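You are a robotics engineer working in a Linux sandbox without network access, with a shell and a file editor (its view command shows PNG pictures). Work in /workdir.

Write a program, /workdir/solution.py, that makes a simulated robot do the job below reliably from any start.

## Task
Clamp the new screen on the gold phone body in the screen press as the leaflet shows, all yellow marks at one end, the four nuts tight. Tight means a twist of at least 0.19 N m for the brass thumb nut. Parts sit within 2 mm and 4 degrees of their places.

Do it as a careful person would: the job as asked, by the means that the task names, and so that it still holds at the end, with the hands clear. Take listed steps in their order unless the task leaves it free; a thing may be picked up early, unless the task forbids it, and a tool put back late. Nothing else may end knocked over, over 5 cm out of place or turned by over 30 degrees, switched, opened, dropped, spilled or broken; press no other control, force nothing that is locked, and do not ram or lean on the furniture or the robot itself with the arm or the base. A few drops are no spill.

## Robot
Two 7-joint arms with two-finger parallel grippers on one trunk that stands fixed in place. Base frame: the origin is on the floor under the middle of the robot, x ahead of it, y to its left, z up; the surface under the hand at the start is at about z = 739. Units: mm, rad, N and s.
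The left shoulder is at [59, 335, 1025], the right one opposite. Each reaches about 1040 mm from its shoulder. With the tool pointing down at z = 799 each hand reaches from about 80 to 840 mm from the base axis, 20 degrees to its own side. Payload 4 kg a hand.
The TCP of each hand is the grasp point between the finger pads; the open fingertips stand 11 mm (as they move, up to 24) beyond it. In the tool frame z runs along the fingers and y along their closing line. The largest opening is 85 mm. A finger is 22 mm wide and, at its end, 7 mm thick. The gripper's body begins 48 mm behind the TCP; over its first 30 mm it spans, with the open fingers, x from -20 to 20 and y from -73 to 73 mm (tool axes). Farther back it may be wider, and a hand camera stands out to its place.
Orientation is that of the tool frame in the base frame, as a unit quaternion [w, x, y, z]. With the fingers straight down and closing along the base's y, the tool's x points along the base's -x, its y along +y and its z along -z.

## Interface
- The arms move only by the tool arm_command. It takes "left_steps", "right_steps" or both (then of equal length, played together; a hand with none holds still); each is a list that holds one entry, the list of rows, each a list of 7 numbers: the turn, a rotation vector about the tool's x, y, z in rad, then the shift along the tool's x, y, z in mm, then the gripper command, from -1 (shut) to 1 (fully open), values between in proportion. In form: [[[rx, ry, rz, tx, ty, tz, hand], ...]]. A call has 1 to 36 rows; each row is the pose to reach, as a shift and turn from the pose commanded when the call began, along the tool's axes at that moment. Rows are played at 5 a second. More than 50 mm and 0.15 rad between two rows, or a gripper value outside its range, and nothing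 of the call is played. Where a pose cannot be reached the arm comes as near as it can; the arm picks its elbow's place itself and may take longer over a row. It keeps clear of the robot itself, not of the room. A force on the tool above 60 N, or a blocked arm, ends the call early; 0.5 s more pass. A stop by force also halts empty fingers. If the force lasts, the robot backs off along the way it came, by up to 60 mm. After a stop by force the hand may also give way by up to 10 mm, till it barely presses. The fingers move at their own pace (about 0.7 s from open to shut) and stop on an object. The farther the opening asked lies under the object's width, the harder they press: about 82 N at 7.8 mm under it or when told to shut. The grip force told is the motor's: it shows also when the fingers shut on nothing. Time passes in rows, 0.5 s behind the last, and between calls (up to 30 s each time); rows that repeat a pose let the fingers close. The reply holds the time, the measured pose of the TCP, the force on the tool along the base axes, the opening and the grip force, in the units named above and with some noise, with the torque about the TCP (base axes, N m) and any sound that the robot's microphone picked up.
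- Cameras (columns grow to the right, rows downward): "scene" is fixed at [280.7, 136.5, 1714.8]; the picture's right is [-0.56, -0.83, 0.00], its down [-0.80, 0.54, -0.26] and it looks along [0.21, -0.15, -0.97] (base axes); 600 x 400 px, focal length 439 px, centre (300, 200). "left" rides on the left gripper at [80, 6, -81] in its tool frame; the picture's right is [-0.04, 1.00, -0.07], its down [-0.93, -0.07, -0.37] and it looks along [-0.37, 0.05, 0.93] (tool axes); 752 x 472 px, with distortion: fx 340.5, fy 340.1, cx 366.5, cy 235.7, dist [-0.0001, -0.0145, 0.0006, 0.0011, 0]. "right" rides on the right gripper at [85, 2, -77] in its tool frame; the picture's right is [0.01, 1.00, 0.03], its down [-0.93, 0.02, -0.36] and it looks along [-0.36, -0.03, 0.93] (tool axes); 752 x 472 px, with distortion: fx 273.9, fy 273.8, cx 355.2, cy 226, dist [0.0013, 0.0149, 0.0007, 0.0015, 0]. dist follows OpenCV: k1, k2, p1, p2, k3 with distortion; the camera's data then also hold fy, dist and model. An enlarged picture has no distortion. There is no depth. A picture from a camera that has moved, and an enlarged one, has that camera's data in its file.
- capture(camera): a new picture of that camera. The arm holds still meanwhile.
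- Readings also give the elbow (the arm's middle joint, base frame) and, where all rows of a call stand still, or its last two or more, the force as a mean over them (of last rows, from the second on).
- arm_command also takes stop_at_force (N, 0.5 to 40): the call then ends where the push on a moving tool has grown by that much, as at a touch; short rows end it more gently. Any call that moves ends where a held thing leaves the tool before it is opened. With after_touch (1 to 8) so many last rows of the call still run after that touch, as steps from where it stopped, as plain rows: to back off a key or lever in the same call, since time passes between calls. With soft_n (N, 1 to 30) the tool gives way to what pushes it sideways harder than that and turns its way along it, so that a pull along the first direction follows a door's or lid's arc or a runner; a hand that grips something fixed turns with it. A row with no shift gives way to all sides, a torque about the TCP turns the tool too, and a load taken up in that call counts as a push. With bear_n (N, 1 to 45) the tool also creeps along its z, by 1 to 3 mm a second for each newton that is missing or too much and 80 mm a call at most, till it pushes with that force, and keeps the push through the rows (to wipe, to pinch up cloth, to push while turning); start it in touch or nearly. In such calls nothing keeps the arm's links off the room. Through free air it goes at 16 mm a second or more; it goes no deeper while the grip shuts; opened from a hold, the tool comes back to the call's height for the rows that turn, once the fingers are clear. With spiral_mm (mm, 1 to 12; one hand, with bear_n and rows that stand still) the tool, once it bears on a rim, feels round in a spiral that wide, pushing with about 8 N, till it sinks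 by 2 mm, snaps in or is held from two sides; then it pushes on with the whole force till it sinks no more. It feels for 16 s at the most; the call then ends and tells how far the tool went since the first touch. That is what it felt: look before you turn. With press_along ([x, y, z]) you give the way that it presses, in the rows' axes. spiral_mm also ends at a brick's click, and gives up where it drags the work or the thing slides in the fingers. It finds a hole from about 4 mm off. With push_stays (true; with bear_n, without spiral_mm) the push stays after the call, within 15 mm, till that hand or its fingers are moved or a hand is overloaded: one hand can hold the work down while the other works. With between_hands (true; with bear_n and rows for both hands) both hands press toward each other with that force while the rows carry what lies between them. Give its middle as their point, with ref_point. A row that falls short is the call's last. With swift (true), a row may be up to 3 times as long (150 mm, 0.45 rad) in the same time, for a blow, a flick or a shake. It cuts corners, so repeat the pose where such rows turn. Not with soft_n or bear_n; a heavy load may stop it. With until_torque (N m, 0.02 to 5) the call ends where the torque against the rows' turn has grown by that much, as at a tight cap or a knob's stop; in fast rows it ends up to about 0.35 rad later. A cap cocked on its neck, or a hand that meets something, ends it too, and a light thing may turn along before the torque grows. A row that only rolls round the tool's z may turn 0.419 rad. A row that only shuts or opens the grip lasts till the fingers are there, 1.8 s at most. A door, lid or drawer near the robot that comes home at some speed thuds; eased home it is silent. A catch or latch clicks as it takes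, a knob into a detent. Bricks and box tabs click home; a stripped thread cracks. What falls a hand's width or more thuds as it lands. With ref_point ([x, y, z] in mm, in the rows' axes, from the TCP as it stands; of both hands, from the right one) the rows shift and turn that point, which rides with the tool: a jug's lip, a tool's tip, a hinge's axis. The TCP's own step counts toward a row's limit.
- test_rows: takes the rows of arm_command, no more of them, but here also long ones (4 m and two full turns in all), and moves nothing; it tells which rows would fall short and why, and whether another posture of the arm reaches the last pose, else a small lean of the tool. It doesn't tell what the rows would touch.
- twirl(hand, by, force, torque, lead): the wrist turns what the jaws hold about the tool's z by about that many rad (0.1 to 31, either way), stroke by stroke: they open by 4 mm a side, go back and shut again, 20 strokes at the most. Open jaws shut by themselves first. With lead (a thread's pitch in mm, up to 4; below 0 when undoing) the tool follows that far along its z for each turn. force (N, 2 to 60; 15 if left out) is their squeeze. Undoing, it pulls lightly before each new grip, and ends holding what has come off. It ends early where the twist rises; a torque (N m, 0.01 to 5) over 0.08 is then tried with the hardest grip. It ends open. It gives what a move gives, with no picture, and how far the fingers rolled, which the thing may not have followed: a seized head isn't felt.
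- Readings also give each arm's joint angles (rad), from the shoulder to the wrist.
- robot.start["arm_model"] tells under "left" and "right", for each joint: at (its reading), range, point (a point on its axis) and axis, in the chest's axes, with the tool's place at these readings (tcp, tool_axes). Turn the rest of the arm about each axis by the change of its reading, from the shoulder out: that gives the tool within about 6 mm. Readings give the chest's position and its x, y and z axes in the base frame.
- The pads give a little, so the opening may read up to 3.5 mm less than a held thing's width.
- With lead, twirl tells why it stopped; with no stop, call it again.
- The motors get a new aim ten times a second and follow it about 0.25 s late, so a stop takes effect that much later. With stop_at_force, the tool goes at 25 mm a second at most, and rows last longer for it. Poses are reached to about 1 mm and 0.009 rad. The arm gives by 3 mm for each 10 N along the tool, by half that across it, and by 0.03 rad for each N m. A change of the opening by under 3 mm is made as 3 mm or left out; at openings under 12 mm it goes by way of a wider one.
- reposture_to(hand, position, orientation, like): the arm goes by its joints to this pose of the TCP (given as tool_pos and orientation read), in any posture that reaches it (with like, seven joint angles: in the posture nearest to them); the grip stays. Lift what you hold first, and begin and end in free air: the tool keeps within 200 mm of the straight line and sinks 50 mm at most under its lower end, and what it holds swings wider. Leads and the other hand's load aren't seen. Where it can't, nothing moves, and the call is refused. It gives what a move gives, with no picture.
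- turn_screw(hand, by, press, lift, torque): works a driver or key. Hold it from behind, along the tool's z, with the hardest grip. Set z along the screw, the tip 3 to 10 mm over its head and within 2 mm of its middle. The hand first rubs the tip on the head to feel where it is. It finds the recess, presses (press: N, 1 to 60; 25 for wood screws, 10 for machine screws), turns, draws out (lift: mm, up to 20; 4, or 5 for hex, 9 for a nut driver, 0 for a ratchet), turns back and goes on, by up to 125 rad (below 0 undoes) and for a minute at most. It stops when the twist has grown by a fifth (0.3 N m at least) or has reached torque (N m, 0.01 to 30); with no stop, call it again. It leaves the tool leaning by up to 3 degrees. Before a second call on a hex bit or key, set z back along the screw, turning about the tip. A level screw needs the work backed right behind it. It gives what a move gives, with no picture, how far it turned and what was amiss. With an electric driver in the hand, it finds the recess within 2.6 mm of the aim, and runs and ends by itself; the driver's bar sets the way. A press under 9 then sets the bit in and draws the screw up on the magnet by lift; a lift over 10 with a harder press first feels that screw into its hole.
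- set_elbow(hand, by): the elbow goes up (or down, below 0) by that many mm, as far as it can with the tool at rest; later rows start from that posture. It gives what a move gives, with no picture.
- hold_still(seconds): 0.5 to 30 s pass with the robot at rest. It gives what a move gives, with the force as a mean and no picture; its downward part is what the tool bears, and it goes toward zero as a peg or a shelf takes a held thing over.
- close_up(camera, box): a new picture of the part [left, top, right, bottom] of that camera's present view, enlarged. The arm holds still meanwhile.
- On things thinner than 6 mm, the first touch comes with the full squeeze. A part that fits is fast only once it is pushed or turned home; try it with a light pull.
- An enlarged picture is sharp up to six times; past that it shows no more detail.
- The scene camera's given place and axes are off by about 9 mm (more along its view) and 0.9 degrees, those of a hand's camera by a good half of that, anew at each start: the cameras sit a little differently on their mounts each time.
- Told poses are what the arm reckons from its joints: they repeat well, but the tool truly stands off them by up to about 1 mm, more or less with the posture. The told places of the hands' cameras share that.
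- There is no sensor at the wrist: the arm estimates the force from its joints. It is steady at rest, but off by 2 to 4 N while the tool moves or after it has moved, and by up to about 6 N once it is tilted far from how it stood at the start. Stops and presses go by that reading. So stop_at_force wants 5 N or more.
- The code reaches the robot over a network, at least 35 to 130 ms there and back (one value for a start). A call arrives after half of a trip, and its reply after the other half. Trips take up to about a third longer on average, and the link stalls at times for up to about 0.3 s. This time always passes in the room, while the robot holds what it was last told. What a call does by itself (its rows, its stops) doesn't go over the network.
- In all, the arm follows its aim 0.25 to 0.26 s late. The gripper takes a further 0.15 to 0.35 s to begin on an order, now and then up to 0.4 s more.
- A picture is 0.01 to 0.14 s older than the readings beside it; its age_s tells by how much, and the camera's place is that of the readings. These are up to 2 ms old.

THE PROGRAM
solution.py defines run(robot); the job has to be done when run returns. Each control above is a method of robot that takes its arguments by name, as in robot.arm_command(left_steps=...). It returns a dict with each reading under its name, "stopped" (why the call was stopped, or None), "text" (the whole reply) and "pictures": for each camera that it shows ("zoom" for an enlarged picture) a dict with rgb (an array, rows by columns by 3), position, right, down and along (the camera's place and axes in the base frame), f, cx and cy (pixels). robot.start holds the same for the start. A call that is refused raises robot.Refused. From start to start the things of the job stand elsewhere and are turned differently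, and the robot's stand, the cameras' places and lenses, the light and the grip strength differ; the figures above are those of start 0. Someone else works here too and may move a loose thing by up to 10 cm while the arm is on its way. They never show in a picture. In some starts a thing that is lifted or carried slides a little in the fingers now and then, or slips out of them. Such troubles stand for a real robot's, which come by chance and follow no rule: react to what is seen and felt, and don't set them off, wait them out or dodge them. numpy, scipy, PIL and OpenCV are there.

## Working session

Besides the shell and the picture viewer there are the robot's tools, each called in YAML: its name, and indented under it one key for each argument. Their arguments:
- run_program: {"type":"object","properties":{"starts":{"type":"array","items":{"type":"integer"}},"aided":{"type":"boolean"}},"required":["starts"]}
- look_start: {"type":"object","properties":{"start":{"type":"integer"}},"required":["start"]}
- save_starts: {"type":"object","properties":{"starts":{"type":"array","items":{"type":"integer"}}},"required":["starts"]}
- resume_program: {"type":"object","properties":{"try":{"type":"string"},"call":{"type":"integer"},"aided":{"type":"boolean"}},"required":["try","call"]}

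Start 0 reads:
time: 0.0
left_tool_pos: [500.1, 212.3, 1058.3]
left_orientation: [0.0, 0.0, 1.0, 0.0]
left_ft_force: [0.0, 0.0, 0.0]
left_ft_torque: [0.0, 0.0, 0.0]
left_opening: 85.1
left_grasp_force: 0.0
left_joint angles: [-0.227, 0.456, -0.777, 1.365, 0.316, 1.447, 2.604]
left_elbow: [235.2, 378.0, 1405.0]
right_tool_pos: [500.9, -212.6, 1006.4]
right_orientation: [0.001, 0.001, 1.0, 0.001]
right_ft_force: [0.0, 0.0, 0.0]
right_ft_torque: [0.0, 0.0, 0.0]
right_opening: 85.1
right_grasp_force: 0.1
right_joint angles: [-0.387, 0.621, -1.114, 1.484, 0.559, 1.384, 2.386]
right_elbow: [278.9, -429.0, 1369.9]
chest position: [0.1, 0.1, 1024.8]
chest axes: [[1.0, -0.0002, 0.0], [0.0002, 1.0, 0.0], [0.0, 0.0, 1.0]]
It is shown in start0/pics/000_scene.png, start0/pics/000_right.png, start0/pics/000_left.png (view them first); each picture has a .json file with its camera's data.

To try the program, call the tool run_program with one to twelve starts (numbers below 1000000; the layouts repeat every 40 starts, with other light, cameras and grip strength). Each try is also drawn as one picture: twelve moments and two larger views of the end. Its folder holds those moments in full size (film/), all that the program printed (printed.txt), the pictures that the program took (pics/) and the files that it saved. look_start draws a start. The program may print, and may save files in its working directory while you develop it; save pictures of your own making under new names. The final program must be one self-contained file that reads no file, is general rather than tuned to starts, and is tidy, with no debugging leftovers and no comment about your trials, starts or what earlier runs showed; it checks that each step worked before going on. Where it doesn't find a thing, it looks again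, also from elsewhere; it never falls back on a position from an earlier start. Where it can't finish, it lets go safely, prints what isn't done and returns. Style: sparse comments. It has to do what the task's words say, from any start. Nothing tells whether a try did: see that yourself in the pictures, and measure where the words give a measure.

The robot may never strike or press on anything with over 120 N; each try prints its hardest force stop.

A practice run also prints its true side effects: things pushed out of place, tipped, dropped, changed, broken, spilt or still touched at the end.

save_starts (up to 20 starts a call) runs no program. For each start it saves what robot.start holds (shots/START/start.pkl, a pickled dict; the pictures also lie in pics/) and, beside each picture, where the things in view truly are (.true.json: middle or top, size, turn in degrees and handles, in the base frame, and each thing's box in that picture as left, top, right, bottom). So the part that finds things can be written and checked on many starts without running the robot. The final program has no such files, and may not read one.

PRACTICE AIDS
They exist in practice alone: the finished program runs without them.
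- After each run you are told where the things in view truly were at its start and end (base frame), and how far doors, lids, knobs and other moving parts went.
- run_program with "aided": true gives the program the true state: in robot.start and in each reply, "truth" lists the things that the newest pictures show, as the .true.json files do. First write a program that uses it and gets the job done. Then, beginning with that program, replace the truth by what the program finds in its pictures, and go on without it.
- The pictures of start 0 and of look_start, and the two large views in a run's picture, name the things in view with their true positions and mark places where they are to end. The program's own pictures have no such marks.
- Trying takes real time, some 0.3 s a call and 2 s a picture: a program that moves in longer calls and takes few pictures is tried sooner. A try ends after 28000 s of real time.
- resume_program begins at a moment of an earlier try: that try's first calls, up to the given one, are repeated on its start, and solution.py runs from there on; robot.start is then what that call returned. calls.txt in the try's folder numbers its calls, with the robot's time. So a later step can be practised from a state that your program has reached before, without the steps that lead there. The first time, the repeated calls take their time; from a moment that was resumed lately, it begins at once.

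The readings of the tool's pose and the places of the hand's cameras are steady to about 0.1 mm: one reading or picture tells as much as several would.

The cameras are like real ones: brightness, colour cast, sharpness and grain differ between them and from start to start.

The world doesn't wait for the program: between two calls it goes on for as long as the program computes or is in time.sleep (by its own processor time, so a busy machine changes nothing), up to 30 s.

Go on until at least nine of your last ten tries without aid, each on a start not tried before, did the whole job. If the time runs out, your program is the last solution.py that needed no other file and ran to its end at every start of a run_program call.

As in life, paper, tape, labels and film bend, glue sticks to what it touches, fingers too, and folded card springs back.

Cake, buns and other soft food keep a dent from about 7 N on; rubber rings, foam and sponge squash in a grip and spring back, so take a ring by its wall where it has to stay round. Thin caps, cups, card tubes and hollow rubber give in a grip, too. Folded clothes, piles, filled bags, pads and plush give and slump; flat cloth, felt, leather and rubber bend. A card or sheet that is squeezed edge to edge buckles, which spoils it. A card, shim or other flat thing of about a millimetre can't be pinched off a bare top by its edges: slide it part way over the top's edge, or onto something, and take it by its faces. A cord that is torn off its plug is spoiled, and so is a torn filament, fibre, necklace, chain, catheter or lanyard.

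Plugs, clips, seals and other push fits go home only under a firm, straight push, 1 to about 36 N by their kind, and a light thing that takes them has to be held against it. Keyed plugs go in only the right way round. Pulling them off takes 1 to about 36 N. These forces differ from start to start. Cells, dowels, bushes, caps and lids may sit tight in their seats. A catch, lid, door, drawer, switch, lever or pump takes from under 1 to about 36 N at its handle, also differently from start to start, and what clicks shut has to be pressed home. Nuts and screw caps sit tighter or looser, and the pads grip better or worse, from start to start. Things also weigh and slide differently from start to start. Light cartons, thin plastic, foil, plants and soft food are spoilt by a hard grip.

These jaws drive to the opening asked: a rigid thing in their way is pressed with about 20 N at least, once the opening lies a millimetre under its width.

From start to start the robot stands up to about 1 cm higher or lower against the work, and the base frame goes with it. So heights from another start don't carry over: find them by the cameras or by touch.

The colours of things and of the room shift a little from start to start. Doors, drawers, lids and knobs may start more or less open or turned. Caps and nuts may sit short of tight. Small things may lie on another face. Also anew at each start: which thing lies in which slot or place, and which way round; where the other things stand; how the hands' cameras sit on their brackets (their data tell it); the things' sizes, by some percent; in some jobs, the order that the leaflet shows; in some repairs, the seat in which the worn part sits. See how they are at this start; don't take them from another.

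```bash
cd /workdir; ls -laR . | head -50; cat start0/pics/*.json; nproc; free -g; python3 -V
```

```text
.:
total 16
drwxr-xr-x  4 agent agent 4096 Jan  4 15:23 .
drwxr-xr-x 22 root  root  4096 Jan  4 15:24 ..
drwxr-xr-x  2 agent agent 4096 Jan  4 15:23 pics
drwxr-xr-x  3 agent agent 4096 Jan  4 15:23 start0

./pics:
total 8
drwxr-xr-x 2 agent agent 4096 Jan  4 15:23 .
drwxr-xr-x 4 agent agent 4096 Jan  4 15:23 ..

./start0:
total 12
drwxr-xr-x 3 agent agent 4096 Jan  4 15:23 .
drwxr-xr-x 4 agent agent 4096 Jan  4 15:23 ..
drwxr-xr-x 2 agent agent 4096 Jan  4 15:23 pics

./start0/pics:
total 1216
drwxr-xr-x 2 agent agent   4096 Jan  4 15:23 .
drwxr-xr-x 3 agent agent   4096 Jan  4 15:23 ..
-rw-r--r-- 1 agent agent    273 Jan  1  1970 000_left.json
-rw-r--r-- 1 agent agent 398417 Jan  1  1970 000_left.png
-rw-r--r-- 1 agent agent    275 Jan  1  1970 000_right.json
-rw-r--r-- 1 agent agent 486672 Jan  1  1970 000_right.png
-rw-r--r-- 1 agent agent    197 Jan  1  1970 000_scene.json
-rw-r--r-- 1 agent agent 335869 Jan  1  1970 000_scene.png
{"position": [419.0, 218.9, 1139.7], "right": [0.0416, 0.9967, 0.0696], "down": [0.9276, -0.0644, 0.368], "along": [0.3713, 0.0492, -0.9273], "f": 340.5, "cx": 366.5, "cy": 235.7, "fy": 340.1, "dist": [-0.0001, -0.0145, 0.0006, 0.0011, 0], "model": "radial", "age_s": 0.03}{"position": [416.7, -211.1, 1083.5], "right": [-0.0088, 0.9995, -0.0298], "down": [0.9318, 0.019, 0.3624], "along": [0.3627, -0.0246, -0.9315], "f": 273.9, "cx": 355.2, "cy": 226.0, "fy": 273.8, "dist": [0.0013, 0.0149, 0.0007, 0.0015, 0], "model": "radial", "age_s": 0.054}{"position": [280.7, 136.5, 1714.8], "right": [-0.5611, -0.8278, 0.0], "down": [-0.7995, 0.5419, -0.2592], "along": [0.2145, -0.1454, -0.9658], "f": 439.2, "cx": 300.0, "cy": 200.0, "age_s": 0.029}2
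               total        used        free      shared  buff/cache   available
Mem:               3           0           3           0           0           3
Swap:              0           0           0
Python 3.13.15
```

View /workdir/start0/pics/000_scene.png

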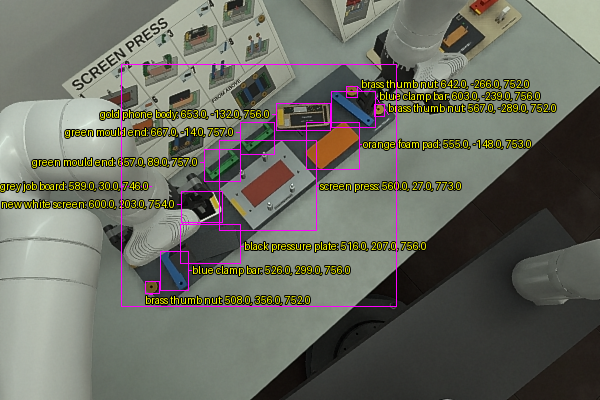

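View /workdir/start0/pics/000_right.png

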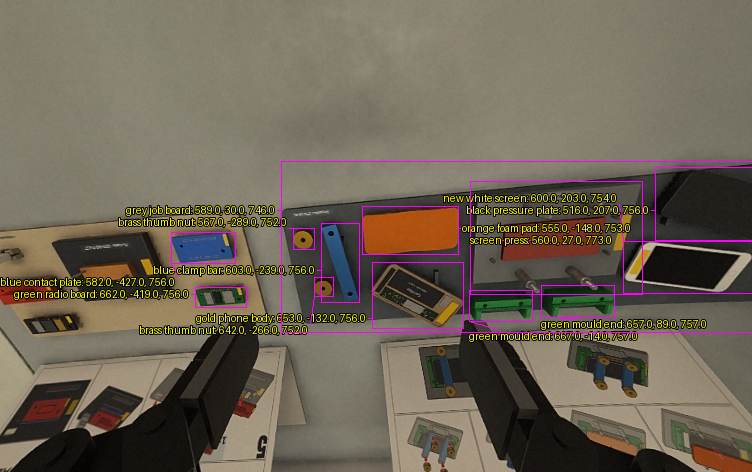

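View /workdir/start0/pics/000_left.png

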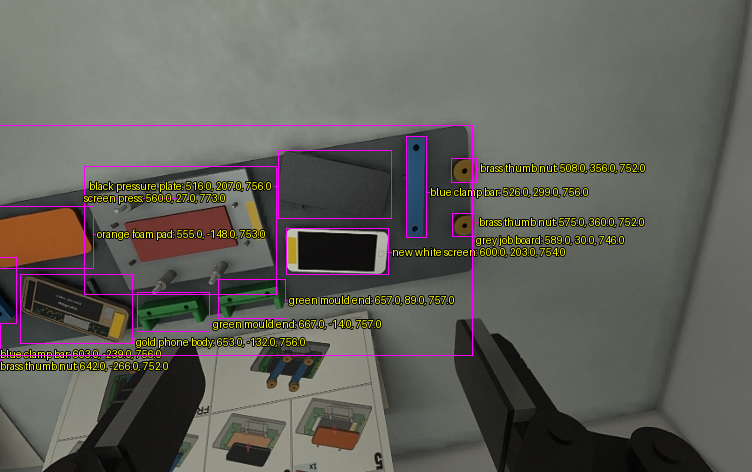

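save_starts:
  starts: [0,1,2,3,4,5,6,7,8,9,10,11,12,13,14,15,16,17,18,19]

```text
shots/0: start.pkl, pics/000_scene.true.json, pics/000_right.true.json, pics/000_left.true.json
shots/1: start.pkl, pics/000_scene.true.json, pics/000_right.true.json, pics/000_left.true.json
shots/2: start.pkl, pics/000_scene.true.json, pics/000_right.true.json, pics/000_left.true.json
shots/3: start.pkl, pics/000_scene.true.json, pics/000_right.true.json, pics/000_left.true.json
shots/4: start.pkl, pics/000_scene.true.json, pics/000_right.true.json, pics/000_left.true.json
shots/5: start.pkl, pics/000_scene.true.json, pics/000_right.true.json, pics/000_left.true.json
shots/6: start.pkl, pics/000_scene.true.json, pics/000_right.true.json, pics/000_left.true.json
shots/7: start.pkl, pics/000_scene.true.json, pics/000_right.true.json, pics/000_left.true.json
shots/8: start.pkl, pics/000_scene.true.json, pics/000_right.true.json, pics/000_left.true.json
shots/9: start.pkl, pics/000_scene.true.json, pics/000_right.true.json, pics/000_left.true.json
shots/10: start.pkl, pics/000_scene.true.json, pics/000_right.true.json, pics/000_left.true.json
shots/11: start.pkl, pics/000_scene.true.json, pics/000_right.true.json, pics/000_left.true.json
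shots/12: start.pkl, pics/000_scene.true.json, pics/000_right.true.json, pics/000_left.true.json
shots/13: start.pkl, pics/000_scene.true.json, pics/000_right.true.json, pics/000_left.true.json
shots/14: start.pkl, pics/000_scene.true.json, pics/000_right.true.json, pics/000_left.true.json
shots/15: start.pkl, pics/000_scene.true.json, pics/000_right.true.json, pics/000_left.true.json
shots/16: start.pkl, pics/000_scene.true.json, pics/000_right.true.json, pics/000_left.true.json
shots/17: start.pkl, pics/000_scene.true.json, pics/000_right.true.json, pics/000_left.true.json
shots/18: start.pkl, pics/000_scene.true.json, pics/000_right.true.json, pics/000_left.true.json
shots/19: start.pkl, pics/000_scene.true.json, pics/000_right.true.json, pics/000_left.true.json
```

```bash
cd /workdir; ls -R shots | head -30; cat shots/0/pics/*scene*.true.json
```

```text
shots:
0
1
10
11
12
13
14
15
16
17
18
19
2
3
4
5
6
7
8
9

shots/0:
pics
start.pkl

shots/0/pics:
000_left.json
000_left.png
000_left.true.json
{"time_s": 0.0, "things": [{"name": "green mould end", "centre": [657.0, 89.0, 757.0], "size": [31.0, 76.0, 24.0], "yaw": -174.0, "tilt": 0, "foot_top_z": [745.0, 769.0], "box": [204, 149, 240, 181]}, {"name": "blue clamp bar", "centre": [526.0, 299.0, 756.0], "size": [20.0, 118.0, 8.0], "yaw": 90.0, "tilt": 0, "foot_top_z": [752.0, 760.0], "box": [160, 251, 188, 290]}, {"name": "green mould end", "centre": [667.0, -14.0, 757.0], "size": [31.0, 76.0, 24.0], "yaw": -174.0, "tilt": 0, "foot_top_z": [745.0, 769.0], "box": [240, 122, 274, 154]}, {"name": "blue clamp bar", "centre": [603.0, -239.0, 756.0], "size": [20.0, 118.0, 8.0], "yaw": 105.0, "tilt": 0, "foot_top_z": [752.0, 760.0], "box": [331, 91, 375, 127]}, {"name": "gold phone body", "centre": [653.0, -132.0, 756.0], "size":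 [124.0, 58.0, 7.0], "yaw": -120.0, "tilt": 0, "foot_top_z": [752.0, 760.0], "box": [276, 103, 330, 130]}, {"name": "new white screen", "centre": [600.0, 203.0, 754.0], "size": [124.0, 58.0, 3.0], "yaw": 83.0, "tilt": 0, "foot_top_z": [752.0, 755.0], "box": [181, 191, 222, 222]}, {"name": "orange foam pad", "centre": [555.0, -148.0, 753.0], "size": [123.0, 57.0, 5.0], "yaw": -84.0, "tilt": 0, "foot_top_z": [748.0, 758.0], "box": [306, 122, 359, 169]}, {"name": "black pressure plate", "centre": [516.0, 207.0, 756.0], "size": [123.0, 57.0, 8.0], "yaw": 75.0, "tilt": 0, "foot_top_z": [752.0, 760.0], "box": [180, 224, 240, 263]}, {"name": "brass thumb nut", "centre": [508.0, 356.0, 752.0], "size": [26.0, 26.0, 14.0], "yaw": -85.0, "tilt": 0, "foot_top_z": [745.0, 759.0], "box": [145, 281, 159, 293]}, {"name": "brass thumb nut", "centre": [575.0, 360.0, 752.0], "size": [26.0, 26.0, 14.0], "yaw": 127.0, "tilt": 0, "foot_top_z": [745.0, 759.0]}, {"name": "brass thumb nut", "centre": [567.0, -289.0, 752.0], "size": [26.0, 26.0, 14.0], "yaw": -174.0, "tilt": 0, "foot_top_z": [745.0, 759.0], "box": [374, 104, 384, 116]}, {"name": "brass thumb nut", "centre": [642.0, -266.0, 752.0], "size": [26.0, 26.0, 14.0], "yaw": -161.0, "tilt": 0, "foot_top_z": [745.0, 759.0], "box": [346, 86, 357, 97]}, {"name": "blue contact plate", "centre": [582.0, -427.0, 756.0], "size": [77.0, 38.0, 5.0], "yaw": -84.0, "tilt": 0, "foot_top_z": [753.0, 758.0]}, {"name": "screen press", "centre": [560.0, 27.0, 773.0], "size": [184.0, 124.0, 57.0], "yaw": -84.0, "tilt": 0, "foot_top_z": [745.0, 802.0], "box": [219, 140, 316, 230]}, {"name": "green radio board", "centre": [662.0, -419.0, 756.0], "size": [69.0, 28.0, 4.0], "yaw": -84.0, "tilt": 0, "foot_top_z": [753.0, 758.0]}, {"name": "grey job board", "centre":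 [589.0, 30.0, 746.0], "size": [685.0, 190.0, 13.0], "yaw": -84.0, "tilt": 0, "foot_top_z": [739.0, 752.0], "box": [121, 64, 396, 306]}]}
```

```bash
cd /workdir; cat > summ.py <<'E'
import json,glob,sys,numpy as np
for s in range(int(sys.argv[1]),int(sys.argv[2])):
    T={}
    for c in ['scene','left','right']:
        for t in json.load(open(f'shots/{s}/pics/000_{c}.true.json'))['things']:
            T[(t['name'],tuple(t['centre']))]=t
    P=[t for t in T.values() if t['name']=='screen press'][0]
    B=[t for t in T.values() if t['name']=='grey job board'][0]
    a=np.radians(B['yaw']);R=np.array([[np.cos(a),-np.sin(a)],[np.sin(a),np.cos(a)]])
    print('START',s,P['centre'],P['yaw'],B['yaw'])
    for k in sorted(T):
        t=T[k]; l=R.T@(np.array(t['centre'][:2])-B['centre'][:2])
        print('  %-24s'%t['name'],t['centre'],l.round(),t['size'],(t['yaw']-B['yaw']+180)%360-180,t['tilt'],t['foot_top_z'],{k:v for k,v in t.items() if k not in('name','centre','size','yaw','tilt','foot_top_z','box')})
E
python3 summ.py 0 6
python3 -c "
import pickle
d=pickle.load(open('shots/0/start.pkl','rb'))
for k,v in d.items():
    if k!='pictures': print(k,v)
print({k:(v if k!='rgb' else v.shape) for k,v in d['pictures']['left'].items()})
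"
python3 -c "
from PIL import Image
im=Image.new('RGB',(1800,1600))
for i in range(12):
    im.paste(Image.open(f'shots/{i}/pics/000_scene.png'),((i%3)*600,(i//3)*400))
im.save('/tmp/a.png')"
```

```text
START 0 [560.0, 27.0, 773.0] -84.0 -84.0
  black pressure plate     [516.0, 207.0, 756.0] [-184.  -54.] [123.0, 57.0, 8.0] 159.0 0 [752.0, 760.0] {}
  blue clamp bar           [526.0, 299.0, 756.0] [-274.  -35.] [20.0, 118.0, 8.0] 174.0 0 [752.0, 760.0] {}
  blue clamp bar           [603.0, -239.0, 756.0] [269. -14.] [20.0, 118.0, 8.0] -171.0 0 [752.0, 760.0] {}
  blue contact plate       [582.0, -427.0, 756.0] [454. -55.] [77.0, 38.0, 5.0] 0.0 0 [753.0, 758.0] {}
  brass thumb nut          [508.0, 356.0, 752.0] [-333.  -46.] [26.0, 26.0, 14.0] -1.0 0 [745.0, 759.0] {}
  brass thumb nut          [567.0, -289.0, 752.0] [315. -55.] [26.0, 26.0, 14.0] -90.0 0 [745.0, 759.0] {}
  brass thumb nut          [575.0, 360.0, 752.0] [-330.   21.] [26.0, 26.0, 14.0] -149.0 0 [745.0, 759.0] {}
  brass thumb nut          [642.0, -266.0, 752.0] [300.  22.] [26.0, 26.0, 14.0] -77.0 0 [745.0, 759.0] {}
  gold phone body          [653.0, -132.0, 756.0] [168.  47.] [124.0, 58.0, 7.0] -36.0 0 [752.0, 760.0] {}
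  green mould end          [657.0, 89.0, 757.0] [-52.  74.] [31.0, 76.0, 24.0] -90.0 0 [745.0, 769.0] {}
  green mould end          [667.0, -14.0, 757.0] [52. 73.] [31.0, 76.0, 24.0] -90.0 0 [745.0, 769.0] {}
  green radio board        [662.0, -419.0, 756.0] [454.  26.] [69.0, 28.0, 4.0] 0.0 0 [753.0, 758.0] {}
  grey job board           [589.0, 30.0, 746.0] [0. 0.] [685.0, 190.0, 13.0] 0.0 0 [739.0, 752.0] {}
  new white screen         [600.0, 203.0, 754.0] [-171.   29.] [124.0, 58.0, 3.0] 167.0 0 [752.0, 755.0] {}
  orange foam pad          [555.0, -148.0, 753.0] [173. -52.] [123.0, 57.0, 5.0] 0.0 0 [748.0, 758.0] {}
  screen press             [560.0, 27.0, 773.0] [ -0. -29.] [184.0, 124.0, 57.0] 0.0 0 [745.0, 802.0] {}
START 1 [682.0, -78.0, 766.0] -94.0 -94.0
  black pressure plate     [731.0, -262.0, 748.0] [180.  34.] [132.0, 61.0, 9.0] 0.0 0 [743.0, 752.0] {}
  blue clamp bar           [661.0, -356.0, 748.0] [279. -30.] [21.0, 127.0, 9.0] -175.0 0 [743.0, 752.0] {}
  blue clamp bar           [713.0, 200.0, 748.0] [-280.  -17.] [21.0, 127.0, 9.0] 0.0 0 [743.0, 752.0] {}
  blue contact plate       [605.0, -547.0, 747.0] [473. -72.] [77.0, 38.0, 5.0] 1.0 0 [744.0, 749.0] {}
  brass thumb nut          [650.0, -411.0, 743.0] [334. -37.] [28.0, 28.0, 15.0] 175.0 0 [736.0, 751.0] {}
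  brass thumb nut          [673.0, 247.0, 743.0] [-324.  -60.] [28.0, 28.0, 15.0] 18.0 0 [736.0, 751.0] {}
  brass thumb nut          [722.0, -402.0, 743.0] [320.  34.] [28.0, 28.0, 15.0] 155.0 0 [736.0, 751.0] {}
  brass thumb nut          [744.0, 236.0, 743.0] [-318.   12.] [28.0, 28.0, 15.0] -7.0 0 [736.0, 751.0] {}
  gold phone body          [663.0, 106.0, 747.0] [-182.  -60.] [133.0, 62.0, 8.0] 173.0 0 [743.0, 751.0] {}
  green mould end          [779.0, -138.0, 749.0] [53. 73.] [33.0, 82.0, 26.0] 90.0 0 [736.0, 762.0] {}
  green mould end          [786.0, -31.0, 749.0] [-54.  72.] [33.0, 82.0, 26.0] 90.0 0 [736.0, 762.0] {}
  grey job board           [710.0, -80.0, 737.0] [0. 0.] [711.0, 189.0, 13.0] 0.0 0 [730.0, 743.0] {}
  new white screen         [752.0, 101.0, 745.0] [-183.   29.] [133.0, 62.0, 3.0] -172.0 0 [743.0, 746.0] {}
  orange foam pad          [647.0, -256.0, 743.0] [180. -51.] [132.0, 61.0, 5.0] 0.0 0 [736.0, 749.0] {}
  screen press             [682.0, -78.0, 766.0] [ -0. -28.] [198.0, 133.0, 61.0] 0.0 0 [736.0, 797.0] {}
START 2 [659.0, -98.0, 782.0] -97.0 -97.0
  black pressure plate     [702.0, -282.0, 764.0] [177.  36.] [130.0, 60.0, 8.0] -180.0 0 [760.0, 768.0] {}
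  blue clamp bar           [655.0, -375.0, 764.0] [275.   1.] [21.0, 125.0, 8.0] -173.0 0 [760.0, 768.0] {}
  blue clamp bar           [706.0, 173.0, 764.0] [-275.  -16.] [21.0, 125.0, 8.0] 178.0 0 [760.0, 768.0] {}
  blue contact plate       [577.0, -562.0, 762.0] [470. -54.] [73.0, 36.0, 4.0] -7.0 0 [760.0, 764.0] {}
  brass thumb nut          [605.0, -415.0, 760.0] [321. -44.] [27.0, 27.0, 15.0] -104.0 0 [752.0, 767.0] {}
  brass thumb nut          [679.0, -440.0, 760.0] [337.  32.] [27.0, 27.0, 15.0] -78.0 0 [752.0, 767.0] {}
  brass thumb nut          [688.0, 230.0, 760.0] [-330.  -40.] [27.0, 27.0, 15.0] 77.0 0 [752.0, 767.0] {}
  brass thumb nut          [744.0, 211.0, 760.0] [-317.   17.] [27.0, 27.0, 15.0] 68.0 0 [752.0, 767.0] {}
  gold phone body          [657.0, 89.0, 764.0] [-186.  -54.] [131.0, 61.0, 8.0] 179.0 0 [760.0, 768.0] {}
  green mould end          [758.0, -163.0, 765.0] [52. 77.] [33.0, 80.0, 25.0] -90.0 0 [752.0, 778.0] {}
  green mould end          [770.0, -58.0, 765.0] [-54.  76.] [33.0, 80.0, 25.0] -90.0 0 [752.0, 778.0] {}
  green radio board        [651.0, -581.0, 762.0] [480.  22.] [65.0, 27.0, 4.0] -7.0 0 [760.0, 764.0] {}
  grey job board           [688.0, -102.0, 753.0] [0. 0.] [699.0, 197.0, 13.0] 0.0 0 [747.0, 760.0] {}
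  new white screen         [743.0, 74.0, 761.0] [-181.   33.] [131.0, 61.0, 3.0] 177.0 0 [760.0, 763.0] {}
  orange foam pad          [614.0, -271.0, 759.0] [177. -53.] [130.0, 60.0, 5.0] 0.0 0 [753.0, 766.0] {}
  screen press             [659.0, -98.0, 782.0] [ -0. -29.] [195.0, 131.0, 60.0] 0.0 0 [752.0, 812.0] {}
START 3 [547.0, -49.0, 785.0] -89.0 -89.0
  black pressure plate     [507.0, 133.0, 768.0] [-182.  -66.] [128.0, 59.0, 8.0] -38.0 0 [763.0, 772.0] {}
  blue clamp bar           [558.0, 229.0, 768.0] [-277.  -13.] [21.0, 123.0, 8.0] 5.0 0 [763.0, 772.0] {}
  blue clamp bar           [565.0, -326.0, 768.0] [278. -16.] [21.0, 123.0, 8.0] -180.0 0 [763.0, 772.0] {}
  brass thumb nut          [520.0, -370.0, 763.0] [321. -62.] [27.0, 27.0, 15.0] -161.0 0 [756.0, 770.0] {}
  brass thumb nut          [529.0, 278.0, 763.0] [-327.  -41.] [27.0, 27.0, 15.0] -120.0 0 [756.0, 770.0] {}
  brass thumb nut          [574.0, 293.0, 763.0] [-341.    4.] [27.0, 27.0, 15.0] -70.0 0 [756.0, 770.0] {}
  brass thumb nut          [605.0, -362.0, 763.0] [314.  24.] [27.0, 27.0, 15.0] -98.0 0 [756.0, 770.0] {}
  gold phone body          [612.0, -227.0, 767.0] [180.  33.] [129.0, 60.0, 8.0] 167.0 0 [763.0, 771.0] {}
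  green mould end          [652.0, -100.0, 768.0] [53. 75.] [32.0, 79.0, 25.0] 83.0 0 [756.0, 780.0] {}
  green mould end          [660.0, -2.0, 768.0] [-45.  85.] [32.0, 79.0, 25.0] -86.0 0 [756.0, 780.0] {}
  grey job board           [576.0, -48.0, 756.0] [0. 0.] [707.0, 195.0, 14.0] 0.0 0 [750.0, 763.0] {}
  new white screen         [612.0, 131.0, 765.0] [-178.   39.] [129.0, 60.0, 3.0] -22.0 0 [763.0, 767.0] {}
  orange foam pad          [524.0, -228.0, 764.0] [179. -55.] [128.0, 59.0, 5.0] 0.0 0 [759.0, 769.0] {}
  screen press             [547.0, -49.0, 785.0] [  0. -29.] [192.0, 129.0, 59.0] 0.0 0 [755.0, 815.0] {}
START 4 [546.0, -71.0, 782.0] -96.0 -96.0
  black pressure plate     [593.0, -246.0, 765.0] [169.  37.] [121.0, 56.0, 8.0] -162.0 0 [762.0, 769.0] {}
  blue clamp bar           [552.0, -342.0, 765.0] [269.   6.] [20.0, 116.0, 8.0] -175.0 0 [762.0, 769.0] {}
  blue clamp bar           [595.0, 209.0, 763.0] [-284.   -9.] [20.0, 116.0, 8.0] 19.0 5 [754.0, 771.0] {}
  blue contact plate       [421.0, -515.0, 763.0] [ 455. -106.] [71.0, 36.0, 4.0] 11.0 0 [761.0, 765.0] {}
  brass thumb nut          [505.0, -389.0, 761.0] [320. -36.] [26.0, 26.0, 14.0] 114.0 0 [754.0, 768.0] {}
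  brass thumb nut          [550.0, 251.0, 761.0] [-321.  -58.] [26.0, 26.0, 14.0] -21.0 0 [754.0, 768.0] {}
  brass thumb nut          [581.0, -395.0, 761.0] [319.  41.] [26.0, 26.0, 14.0] 20.0 0 [754.0, 768.0] {}
  brass thumb nut          [617.0, 252.0, 761.0] [-329.    9.] [26.0, 26.0, 14.0] 31.0 0 [754.0, 768.0] {}
  gold phone body          [537.0, 97.0, 765.0] [-166.  -55.] [122.0, 57.0, 7.0] 176.0 0 [762.0, 769.0] {}
  green mould end          [640.0, -134.0, 766.0] [53. 72.] [31.0, 75.0, 24.0] -90.0 0 [754.0, 778.0] {}
  green mould end          [655.0, -16.0, 766.0] [-66.  74.] [31.0, 75.0, 24.0] -88.0 0 [754.0, 778.0] {}
  green radio board        [495.0, -509.0, 763.0] [441. -33.] [64.0, 26.0, 4.0] 11.0 0 [761.0, 765.0] {}
  grey job board           [574.0, -74.0, 755.0] [0. 0.] [697.0, 185.0, 13.0] 0.0 0 [748.0, 762.0] {}
  new white screen         [626.0, 101.0, 763.0] [-179.   33.] [122.0, 57.0, 3.0] -168.0 0 [762.0, 764.0] {}
  orange foam pad          [505.0, -245.0, 763.0] [177. -51.] [121.0, 56.0, 5.0] 0.0 0 [758.0, 767.0] {}
  screen press             [546.0, -71.0, 782.0] [ -0. -28.] [182.0, 122.0, 56.0] 0.0 0 [754.0, 810.0] {}
START 5 [608.0, 29.0, 769.0] -93.0 -93.0
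  black pressure plate     [578.0, 202.0, 752.0] [-172.  -69.] [124.0, 57.0, 8.0] -174.0 0 [748.0, 756.0] {}
  blue clamp bar           [597.0, -239.0, 752.0] [268. -27.] [20.0, 119.0, 8.0] -176.0 0 [748.0, 756.0] {}
  blue clamp bar           [628.0, 304.0, 752.0] [-276.  -24.] [20.0, 119.0, 8.0] 179.0 0 [748.0, 756.0] {}
  brass thumb nut          [580.0, -279.0, 748.0] [309. -42.] [26.0, 26.0, 14.0] 83.0 0 [741.0, 755.0] {}
  brass thumb nut          [580.0, 365.0, 748.0] [-335.  -76.] [26.0, 26.0, 14.0] -25.0 0 [741.0, 755.0] {}
  brass thumb nut          [645.0, -307.0, 748.0] [333.  24.] [26.0, 26.0, 14.0] -25.0 0 [741.0, 755.0] {}
  brass thumb nut          [664.0, 341.0, 748.0] [-315.   10.] [26.0, 26.0, 14.0] -50.0 0 [741.0, 755.0] {}
  gold phone body          [662.0, -150.0, 752.0] [176.  33.] [125.0, 59.0, 8.0] 0.0 0 [748.0, 756.0] {}
  green mould end          [712.0, -29.0, 753.0] [52. 77.] [31.0, 77.0, 24.0] 98.0 0 [741.0, 765.0] {}
  green mould end          [712.0, 62.0, 753.0] [-39.  72.] [31.0, 77.0, 24.0] -74.0 0 [741.0, 765.0] {}
  grey job board           [638.0, 27.0, 742.0] [0. 0.] [692.0, 199.0, 13.0] 0.0 0 [735.0, 748.0] {}
  new white screen         [688.0, 199.0, 750.0] [-174.   41.] [125.0, 59.0, 3.0] -15.0 0 [748.0, 751.0] {}
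  orange foam pad          [573.0, -144.0, 749.0] [174. -56.] [124.0, 57.0, 5.0] 0.0 0 [744.0, 754.0] {}
  screen press             [608.0, 29.0, 769.0] [ -0. -30.] [186.0, 125.0, 57.0] 0.0 0 [741.0, 798.0] {}
stopped None
text time: 0.0
left_tool_pos: [500.1, 212.3, 1058.3]
left_orientation: [0.0, 0.0, 1.0, 0.0]
left_ft_force: [0.0, 0.0, 0.0]
left_ft_torque: [0.0, 0.0, 0.0]
left_opening: 85.1
left_grasp_force: 0.0
left_joint angles: [-0.227, 0.456, -0.777, 1.365, 0.316, 1.447, 2.604]
left_elbow: [235.2, 378.0, 1405.0]
right_tool_pos: [500.9, -212.6, 1006.4]
right_orientation: [0.001, 0.001, 1.0, 0.001]
right_ft_force: [0.0, 0.0, 0.0]
right_ft_torque: [0.0, 0.0, 0.0]
right_opening: 85.1
right_grasp_force: 0.1
right_joint angles: [-0.387, 0.621, -1.114, 1.484, 0.559, 1.384, 2.386]
right_elbow: [278.9, -429.0, 1369.9]
chest position: [0.1, 0.1, 1024.8]
chest axes: [[1.0, -0.0002, 0.0], [0.0002, 1.0, 0.0], [0.0, 0.0, 1.0]]
time 0.0
left_tool_pos [500.1, 212.3, 1058.3]
left_orientation [0.0, 0.0, 1.0, 0.0]
left_ft_force [0.0, 0.0, 0.0]
left_ft_torque [0.0, 0.0, 0.0]
left_opening 85.1
left_grasp_force 0.0
left_joint angles [-0.227, 0.456, -0.777, 1.365, 0.316, 1.447, 2.604]
left_elbow [235.2, 378.0, 1405.0]
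right_tool_pos [500.9, -212.6, 1006.4]
right_orientation [0.001, 0.001, 1.0, 0.001]
right_ft_force [0.0, 0.0, 0.0]
right_ft_torque [0.0, 0.0, 0.0]
right_opening 85.1
right_grasp_force 0.1
right_joint angles [-0.387, 0.621, -1.114, 1.484, 0.559, 1.384, 2.386]
right_elbow [278.9, -429.0, 1369.9]
chest position [0.1, 0.1, 1024.8]
chest axes [[1.0, -0.0002, 0.0], [0.0002, 1.0, 0.0], [0.0, 0.0, 1.0]]
arm_model {'left': {'at': [-0.22672, 0.45605, -0.7772, 1.36432, 0.31625, 1.44618, 2.60473], 'range': [[-3.05433, 3.05433], [-2.19911, 2.19911], [-3.05433, 3.05433], [0.03491, 2.53073], [-3.05433, 3.05433], [-2.04204, 2.04204], [-3.05433, 3.05433]], 'point': [[60.0, 330.0, -128.4], [58.8, 335.2, 0.0], [147.6, 362.3, 188.9], [235.0, 377.8, 379.7], [409.9, 266.6, 356.0], [500.1, 212.7, 342.9], [500.2, 212.4, 175.5]], 'axis': [[0.0, 0.0, -1.0], [-0.2247, 0.9744, 0.0], [0.4292, 0.099, 0.8978], [0.4533, 0.8361, -0.3089], [0.8526, -0.5078, -0.1233], [0.5117, 0.8592, -0.0002], [0.0009, -0.0008, -1.0]], 'slides': [False, False, False, False, False, False, False], 'tcp': [500.3, 212.3, 33.4], 'tool_axes': [[-1.0, 0.0003, -0.0009], [0.0003, 1.0, -0.0008], [0.0009, -0.0008, -1.0]]}, 'right': {'at': [-0.38799, 0.62064, -1.11387, 1.48283, 0.55938, 1.38335, 2.38621], 'range': [[-3.05433, 3.05433], [-2.19911, 2.19911], [-3.05433, 3.05433], [0.03491, 2.53073], [-3.05433, 3.05433], [-2.04204, 2.04204], [-3.05433, 3.05433]], 'point': [[60.0, -330.0, -128.4], [58.0, -335.0, 0.0], [168.8, -387.2, 171.2], [278.8, -429.1, 345.6], [424.9, -284.5, 310.6], [500.7, -213.1, 291.1], [500.8, -212.6, 123.6]], 'axis': [[0.0, 0.0, 1.0], [0.3783, 0.9257, 0.0], [-0.5383, 0.22, -0.8136], [-0.5089, 0.6847, 0.5218], [-0.7165, -0.6728, 0.1841], [-0.6845, 0.729, 0.0003], [-0.0014, -0.0018, 1.0]], 'slides': [False, False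, False, False, False, False, False], 'tcp': [501.0, -212.4, -18.4], 'tool_axes': [[-1.0, 0.0015, -0.0014], [0.0015, 1.0, 0.0018], [0.0014, 0.0018, -1.0]]}}
{'position': array([ 419. ,  218.9, 1139.7]), 'right': array([0.0416, 0.9967, 0.0696]), 'down': array([ 0.9276, -0.0644,  0.368 ]), 'along': array([ 0.3713,  0.0492, -0.9273]), 'f': 340.5, 'cx': 366.5, 'cy': 235.7, 'fy': 340.1, 'dist': array([-0.0001, -0.0145,  0.0006,  0.0011,  0.    ]), 'model': 'radial', 'age_s': 0.03, 'rgb': (472, 752, 3)}
```

View /tmp/a.png

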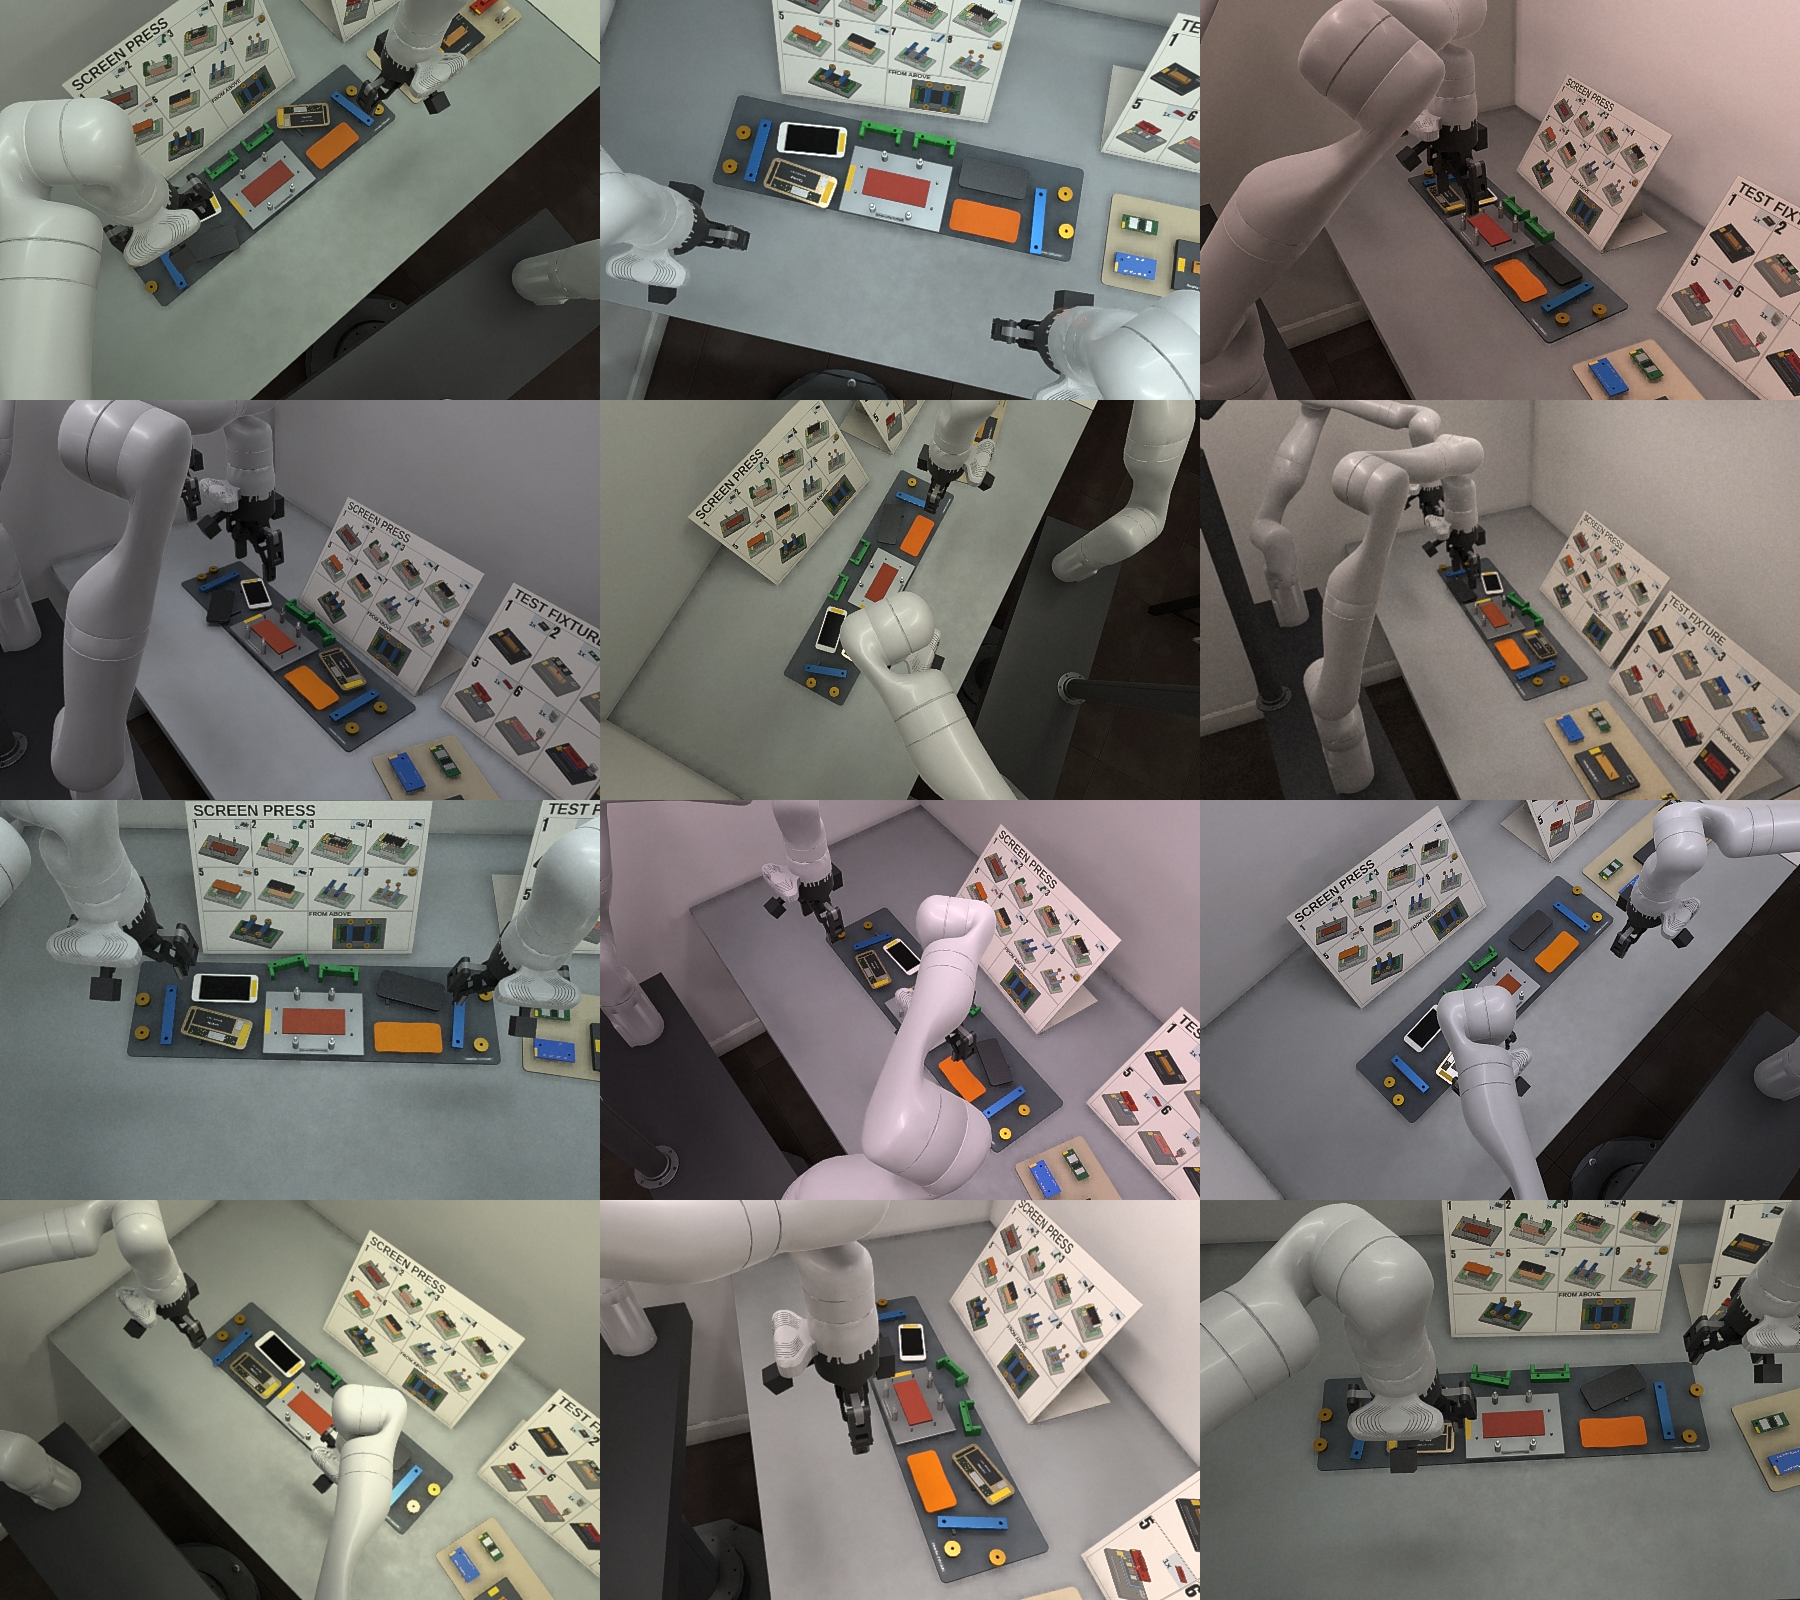

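```bash
cd /workdir; mkdir -p dev; cat > dev/base0.py <<'E'
import numpy as np, cv2, pickle
from scipy.spatial.transform import Rotation as Rot, Slerp
DOWN=np.array([[-1.,0,0],[0,1,0],[0,0,-1]])
def rz(a): return Rot.from_euler('z',a).as_matrix()
def ry(a): return Rot.from_euler('y',a).as_matrix()
def rx(a): return Rot.from_euler('x',a).as_matrix()
class Arm:
    def __init__(s,robot,side): s.r=robot;s.side=side;s.take(robot.start)
    def take(s,d):
        s.d=d;s.p=np.array(d[s.side+'_tool_pos']);q=d[s.side+'_orientation']
        s.R=Rot.from_quat([*q[1:],q[0]]).as_matrix();s.open=d[s.side+'_opening']
        s.F=np.array(d[s.side+'_ft_force'])
        if not hasattr(s,'g'): s.g=min(1,s.open/42.5-1)
        return d
    def go(s,p,R=None,g=None,step=45,hold=0,**k):
        R=s.R if R is None else R
        if g is not None: s.g=g/42.5-1
        t=s.R.T@(np.array(p)-s.p);w=Rot.from_matrix(s.R.T@R).as_rotvec()
        n=int(max(1,np.ceil(np.linalg.norm(t)/step),np.ceil(np.linalg.norm(w)/.14)))
        rows=[[*(w*i/n),*(t*i/n),s.g] for i in range(1,n+1)]
        rows+=[rows[-1]]*hold
        return s.take(s.r.arm_command(**{s.side+'_steps':[[list(map(float,r)) for r in rows]]},**k))
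E
cat dev/base0.py > solution.py; cat >> solution.py <<'E'
def run(robot):
    T=robot.start['truth']
    print(T)
    if isinstance(T,dict): T=T['things']
    P=[t for t in T if t['name']=='screen press'][0]
    c=np.array(P['centre'])
    L=Arm(robot,'left');R=Arm(robot,'right')
    d=R.go([400,-400,1050]);print(d['text'], d['pictures'].keys())
    d=L.go(c+[50,0,270],ry(-0.5)@DOWN);print(d['text'])
    d=robot.capture(camera='left');print(d['text'])
    for b in [[150,100,600,382],[150,100,380,250],[370,100,600,250],[150,230,380,380],[370,230,600,380]]:
        d=robot.close_up(camera='left',box=b);print(d['text'],{k:(v if k!='rgb' else v.shape) for k,v in d['pictures']['zoom'].items()})
    d=L.go(c+[0,0,120],DOWN);print(d['text'])
    d=robot.capture(camera='left')
    d=robot.close_up(camera='left',box=[190,110,550,340])
    d=L.go(c+[90,0,120],DOWN);print(d['text'])
    d=robot.capture(camera='left')
    d=robot.close_up(camera='left',box=[190,110,550,340])
    for y in (170,300,-170):
        d=L.go(c+[20,y,120],DOWN);print(d['text'])
        d=robot.capture(camera='left')
        d=robot.close_up(camera='left',box=[150,80,590,370])
E
```

```text
(no output)
```

run_program:
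  starts: [0]
  aided: true

```text
start 0: the program ran to its end; ended at 14 s after 23 calls; force stops 0; side effects: none; picture: runs/002_start0/film.png
truly, at the start (base frame, mm): green mould end middle [657.0, 89.0, 757.0], turned -174.0 degrees; blue clamp bar middle [526.0, 299.0, 756.0], turned 90.0 degrees; green mould end middle [667.0, -14.0, 757.0], turned -174.0 degrees; blue clamp bar middle [603.0, -239.0, 756.0], turned 105.0 degrees; gold phone body middle [653.0, -132.0, 756.0], turned -120.0 degrees; new white screen middle [600.0, 203.0, 754.0], turned 83.0 degrees; orange foam pad middle [555.0, -148.0, 753.0], turned -84.0 degrees; black pressure plate middle [516.0, 207.0, 756.0], turned 75.0 degrees; brass thumb nut middle [508.0, 356.0, 752.0], turned -85.0 degrees; brass thumb nut middle [575.0, 360.0, 752.0], turned 127.0 degrees; brass thumb nut middle [567.0, -289.0, 752.0], turned -174.0 degrees; brass thumb nut middle [642.0, -266.0, 752.0], turned -161.0 degrees; blue contact plate middle [582.0, -427.0, 756.0], turned -84.0 degrees; screen press middle [560.0, 27.0, 773.0], turned -84.0 degrees; green radio board middle [662.0, -419.0, 756.0], turned -84.0 degrees; grey job board middle [589.0, 30.0, 746.0], turned -84.0 degrees
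truly, at the end (base frame, mm): green mould end middle [657.0, 89.0, 757.0], turned -174.0 degrees; blue clamp bar middle [526.0, 299.0, 756.0], turned 90.0 degrees; green mould end middle [667.0, -14.0, 757.0], turned -174.0 degrees; blue clamp bar middle [603.0, -239.0, 756.0], turned 105.0 degrees; gold phone body middle [653.0, -132.0, 756.0], turned -120.0 degrees; new white screen middle [600.0, 203.0, 754.0], turned 83.0 degrees; orange foam pad middle [555.0, -148.0, 753.0], turned -84.0 degrees; black pressure plate middle [516.0, 207.0, 756.0], turned 75.0 degrees; brass thumb nut middle [508.0, 356.0, 752.0], turned -85.0 degrees; brass thumb nut middle [575.0, 360.0, 752.0], turned 127.0 degrees; brass thumb nut middle [567.0, -289.0, 752.0], turned -174.0 degrees; brass thumb nut middle [642.0, -266.0, 752.0], turned -161.0 degrees; screen press middle [560.0, 27.0, 773.0], turned -84.0 degrees; grey job board middle [589.0, 30.0, 746.0], turned -84.0 degrees; leaflet middle [821.0, 41.0, 872.0], turned -82.0 degrees; blue contact plate middle [582.0, -427.0, 756.0], turned -84.0 degrees
llow a turn about the tool's z of: [0.698, -5.934]
chest position: [0.1, 0.1, 1024.8]
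chest axes: [[1.0, 0.0, 0.0], [0.0, 1.0, 0.0], [0.0, 0.0, 1.0]]
time: 9.0
left_tool_pos: [580.5, 196.8, 893.9]
left_orientation: [0.0, 0.0, 1.0, 0.003]
left_ft_force: [3.3, 0.5, 0.0]
left_ft_torque: [-0.06, 0.45, -0.11]
left_opening: 85.1
left_grasp_force: 0.1
left_joint angles: [-0.113, 0.778, -0.681, 1.382, 0.506, 1.159, 2.513]
left_elbow: [350.0, 370.0, 1326.8]
right_tool_pos: [401.2, -399.4, 1050.2]
right_orientation: [0.001, 0.001, 1.0, 0.001]
right_ft_force: [0.0, 0.1, 0.4]
right_ft_torque: [-0.02, 0.09, -0.07]
right_opening: 85.1
right_grasp_force: 0.1
right_joint angles: [-1.244, 0.469, -1.513, 1.707, 0.473, 1.421, 2.803]
right_elbow: [109.1, -509.3, 1403.2]
left joints allow a turn about the tool's z of: [0.873, -6.283]
chest position: [0.1, 0.1, 1024.8]
chest axes: [[1.0, 0.0001, 0.0], [-0.0001, 1.0, 0.0], [0.0, 0.0, 1.0]]
time: 10.5
left_tool_pos: [579.6, 327.3, 892.5]
left_orientation: [0.001, -0.001, 1.0, -0.002]
left_ft_force: [0.7, -0.7, 0.5]
left_ft_torque: [-0.09, 0.14, -0.24]
left_opening: 85.1
left_grasp_force: 0.1
left_joint angles: [-0.393, 0.749, -0.703, 1.457, 0.508, 1.119, 2.742]
left_elbow: [319.1, 444.8, 1336.0]
right_tool_pos: [401.2, -399.1, 1050.3]
right_orientation: [0.001, 0.001, 1.0, 0.001]
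right_ft_force: [0.0, 0.3, 0.0]
right_ft_torque: [-0.12, 0.05, -0.07]
right_opening: 85.1
right_grasp_force: 0.1
right_joint angles: [-1.243, 0.469, -1.513, 1.707, 0.473, 1.421, 2.803]
right_elbow: [109.1, -509.3, 1403.2]
left joints allow a turn about the tool's z of: [0.698, -6.283]
chest position: [0.1, 0.1, 1024.8]
chest axes: [[1.0, 0.0001, 0.0], [-0.0001, 1.0, 0.0], [0.0, 0.0, 1.0]]
time: 13.6
left_tool_pos: [579.7, -142.9, 892.0]
left_orientation: [-0.003, -0.001, 1.0, 0.002]
left_ft_force: [2.7, 2.2, 0.2]
left_ft_torque: [-0.47, 0.36, -0.17]
left_opening: 85.1
left_grasp_force: 0.1
left_joint angles: [0.667, 1.225, -0.574, 0.302, 0.538, 1.665, 2.309]
left_elbow: [374.0, 91.0, 1171.0]
right_tool_pos: [401.1, -399.4, 1050.4]
right_orientation: [0.002, 0.001, 1.0, 0.001]
right_ft_force: [-0.1, 0.4, 0.0]
right_ft_torque: [-0.1, 0.06, -0.05]
right_opening: 85.1
right_grasp_force: 0.0
right_joint angles: [-1.244, 0.469, -1.513, 1.707, 0.473, 1.421, 2.803]
right_elbow: [108.1, -509.1, 1402.8]
left joints allow a turn about the tool's z of: [0.698, -5.411]
chest position: [0.1, 0.1, 1024.8]
chest axes: [[1.0, 0.0, 0.0], [0.0, 1.0, 0.0], [0.0, 0.0, 1.0]]
```

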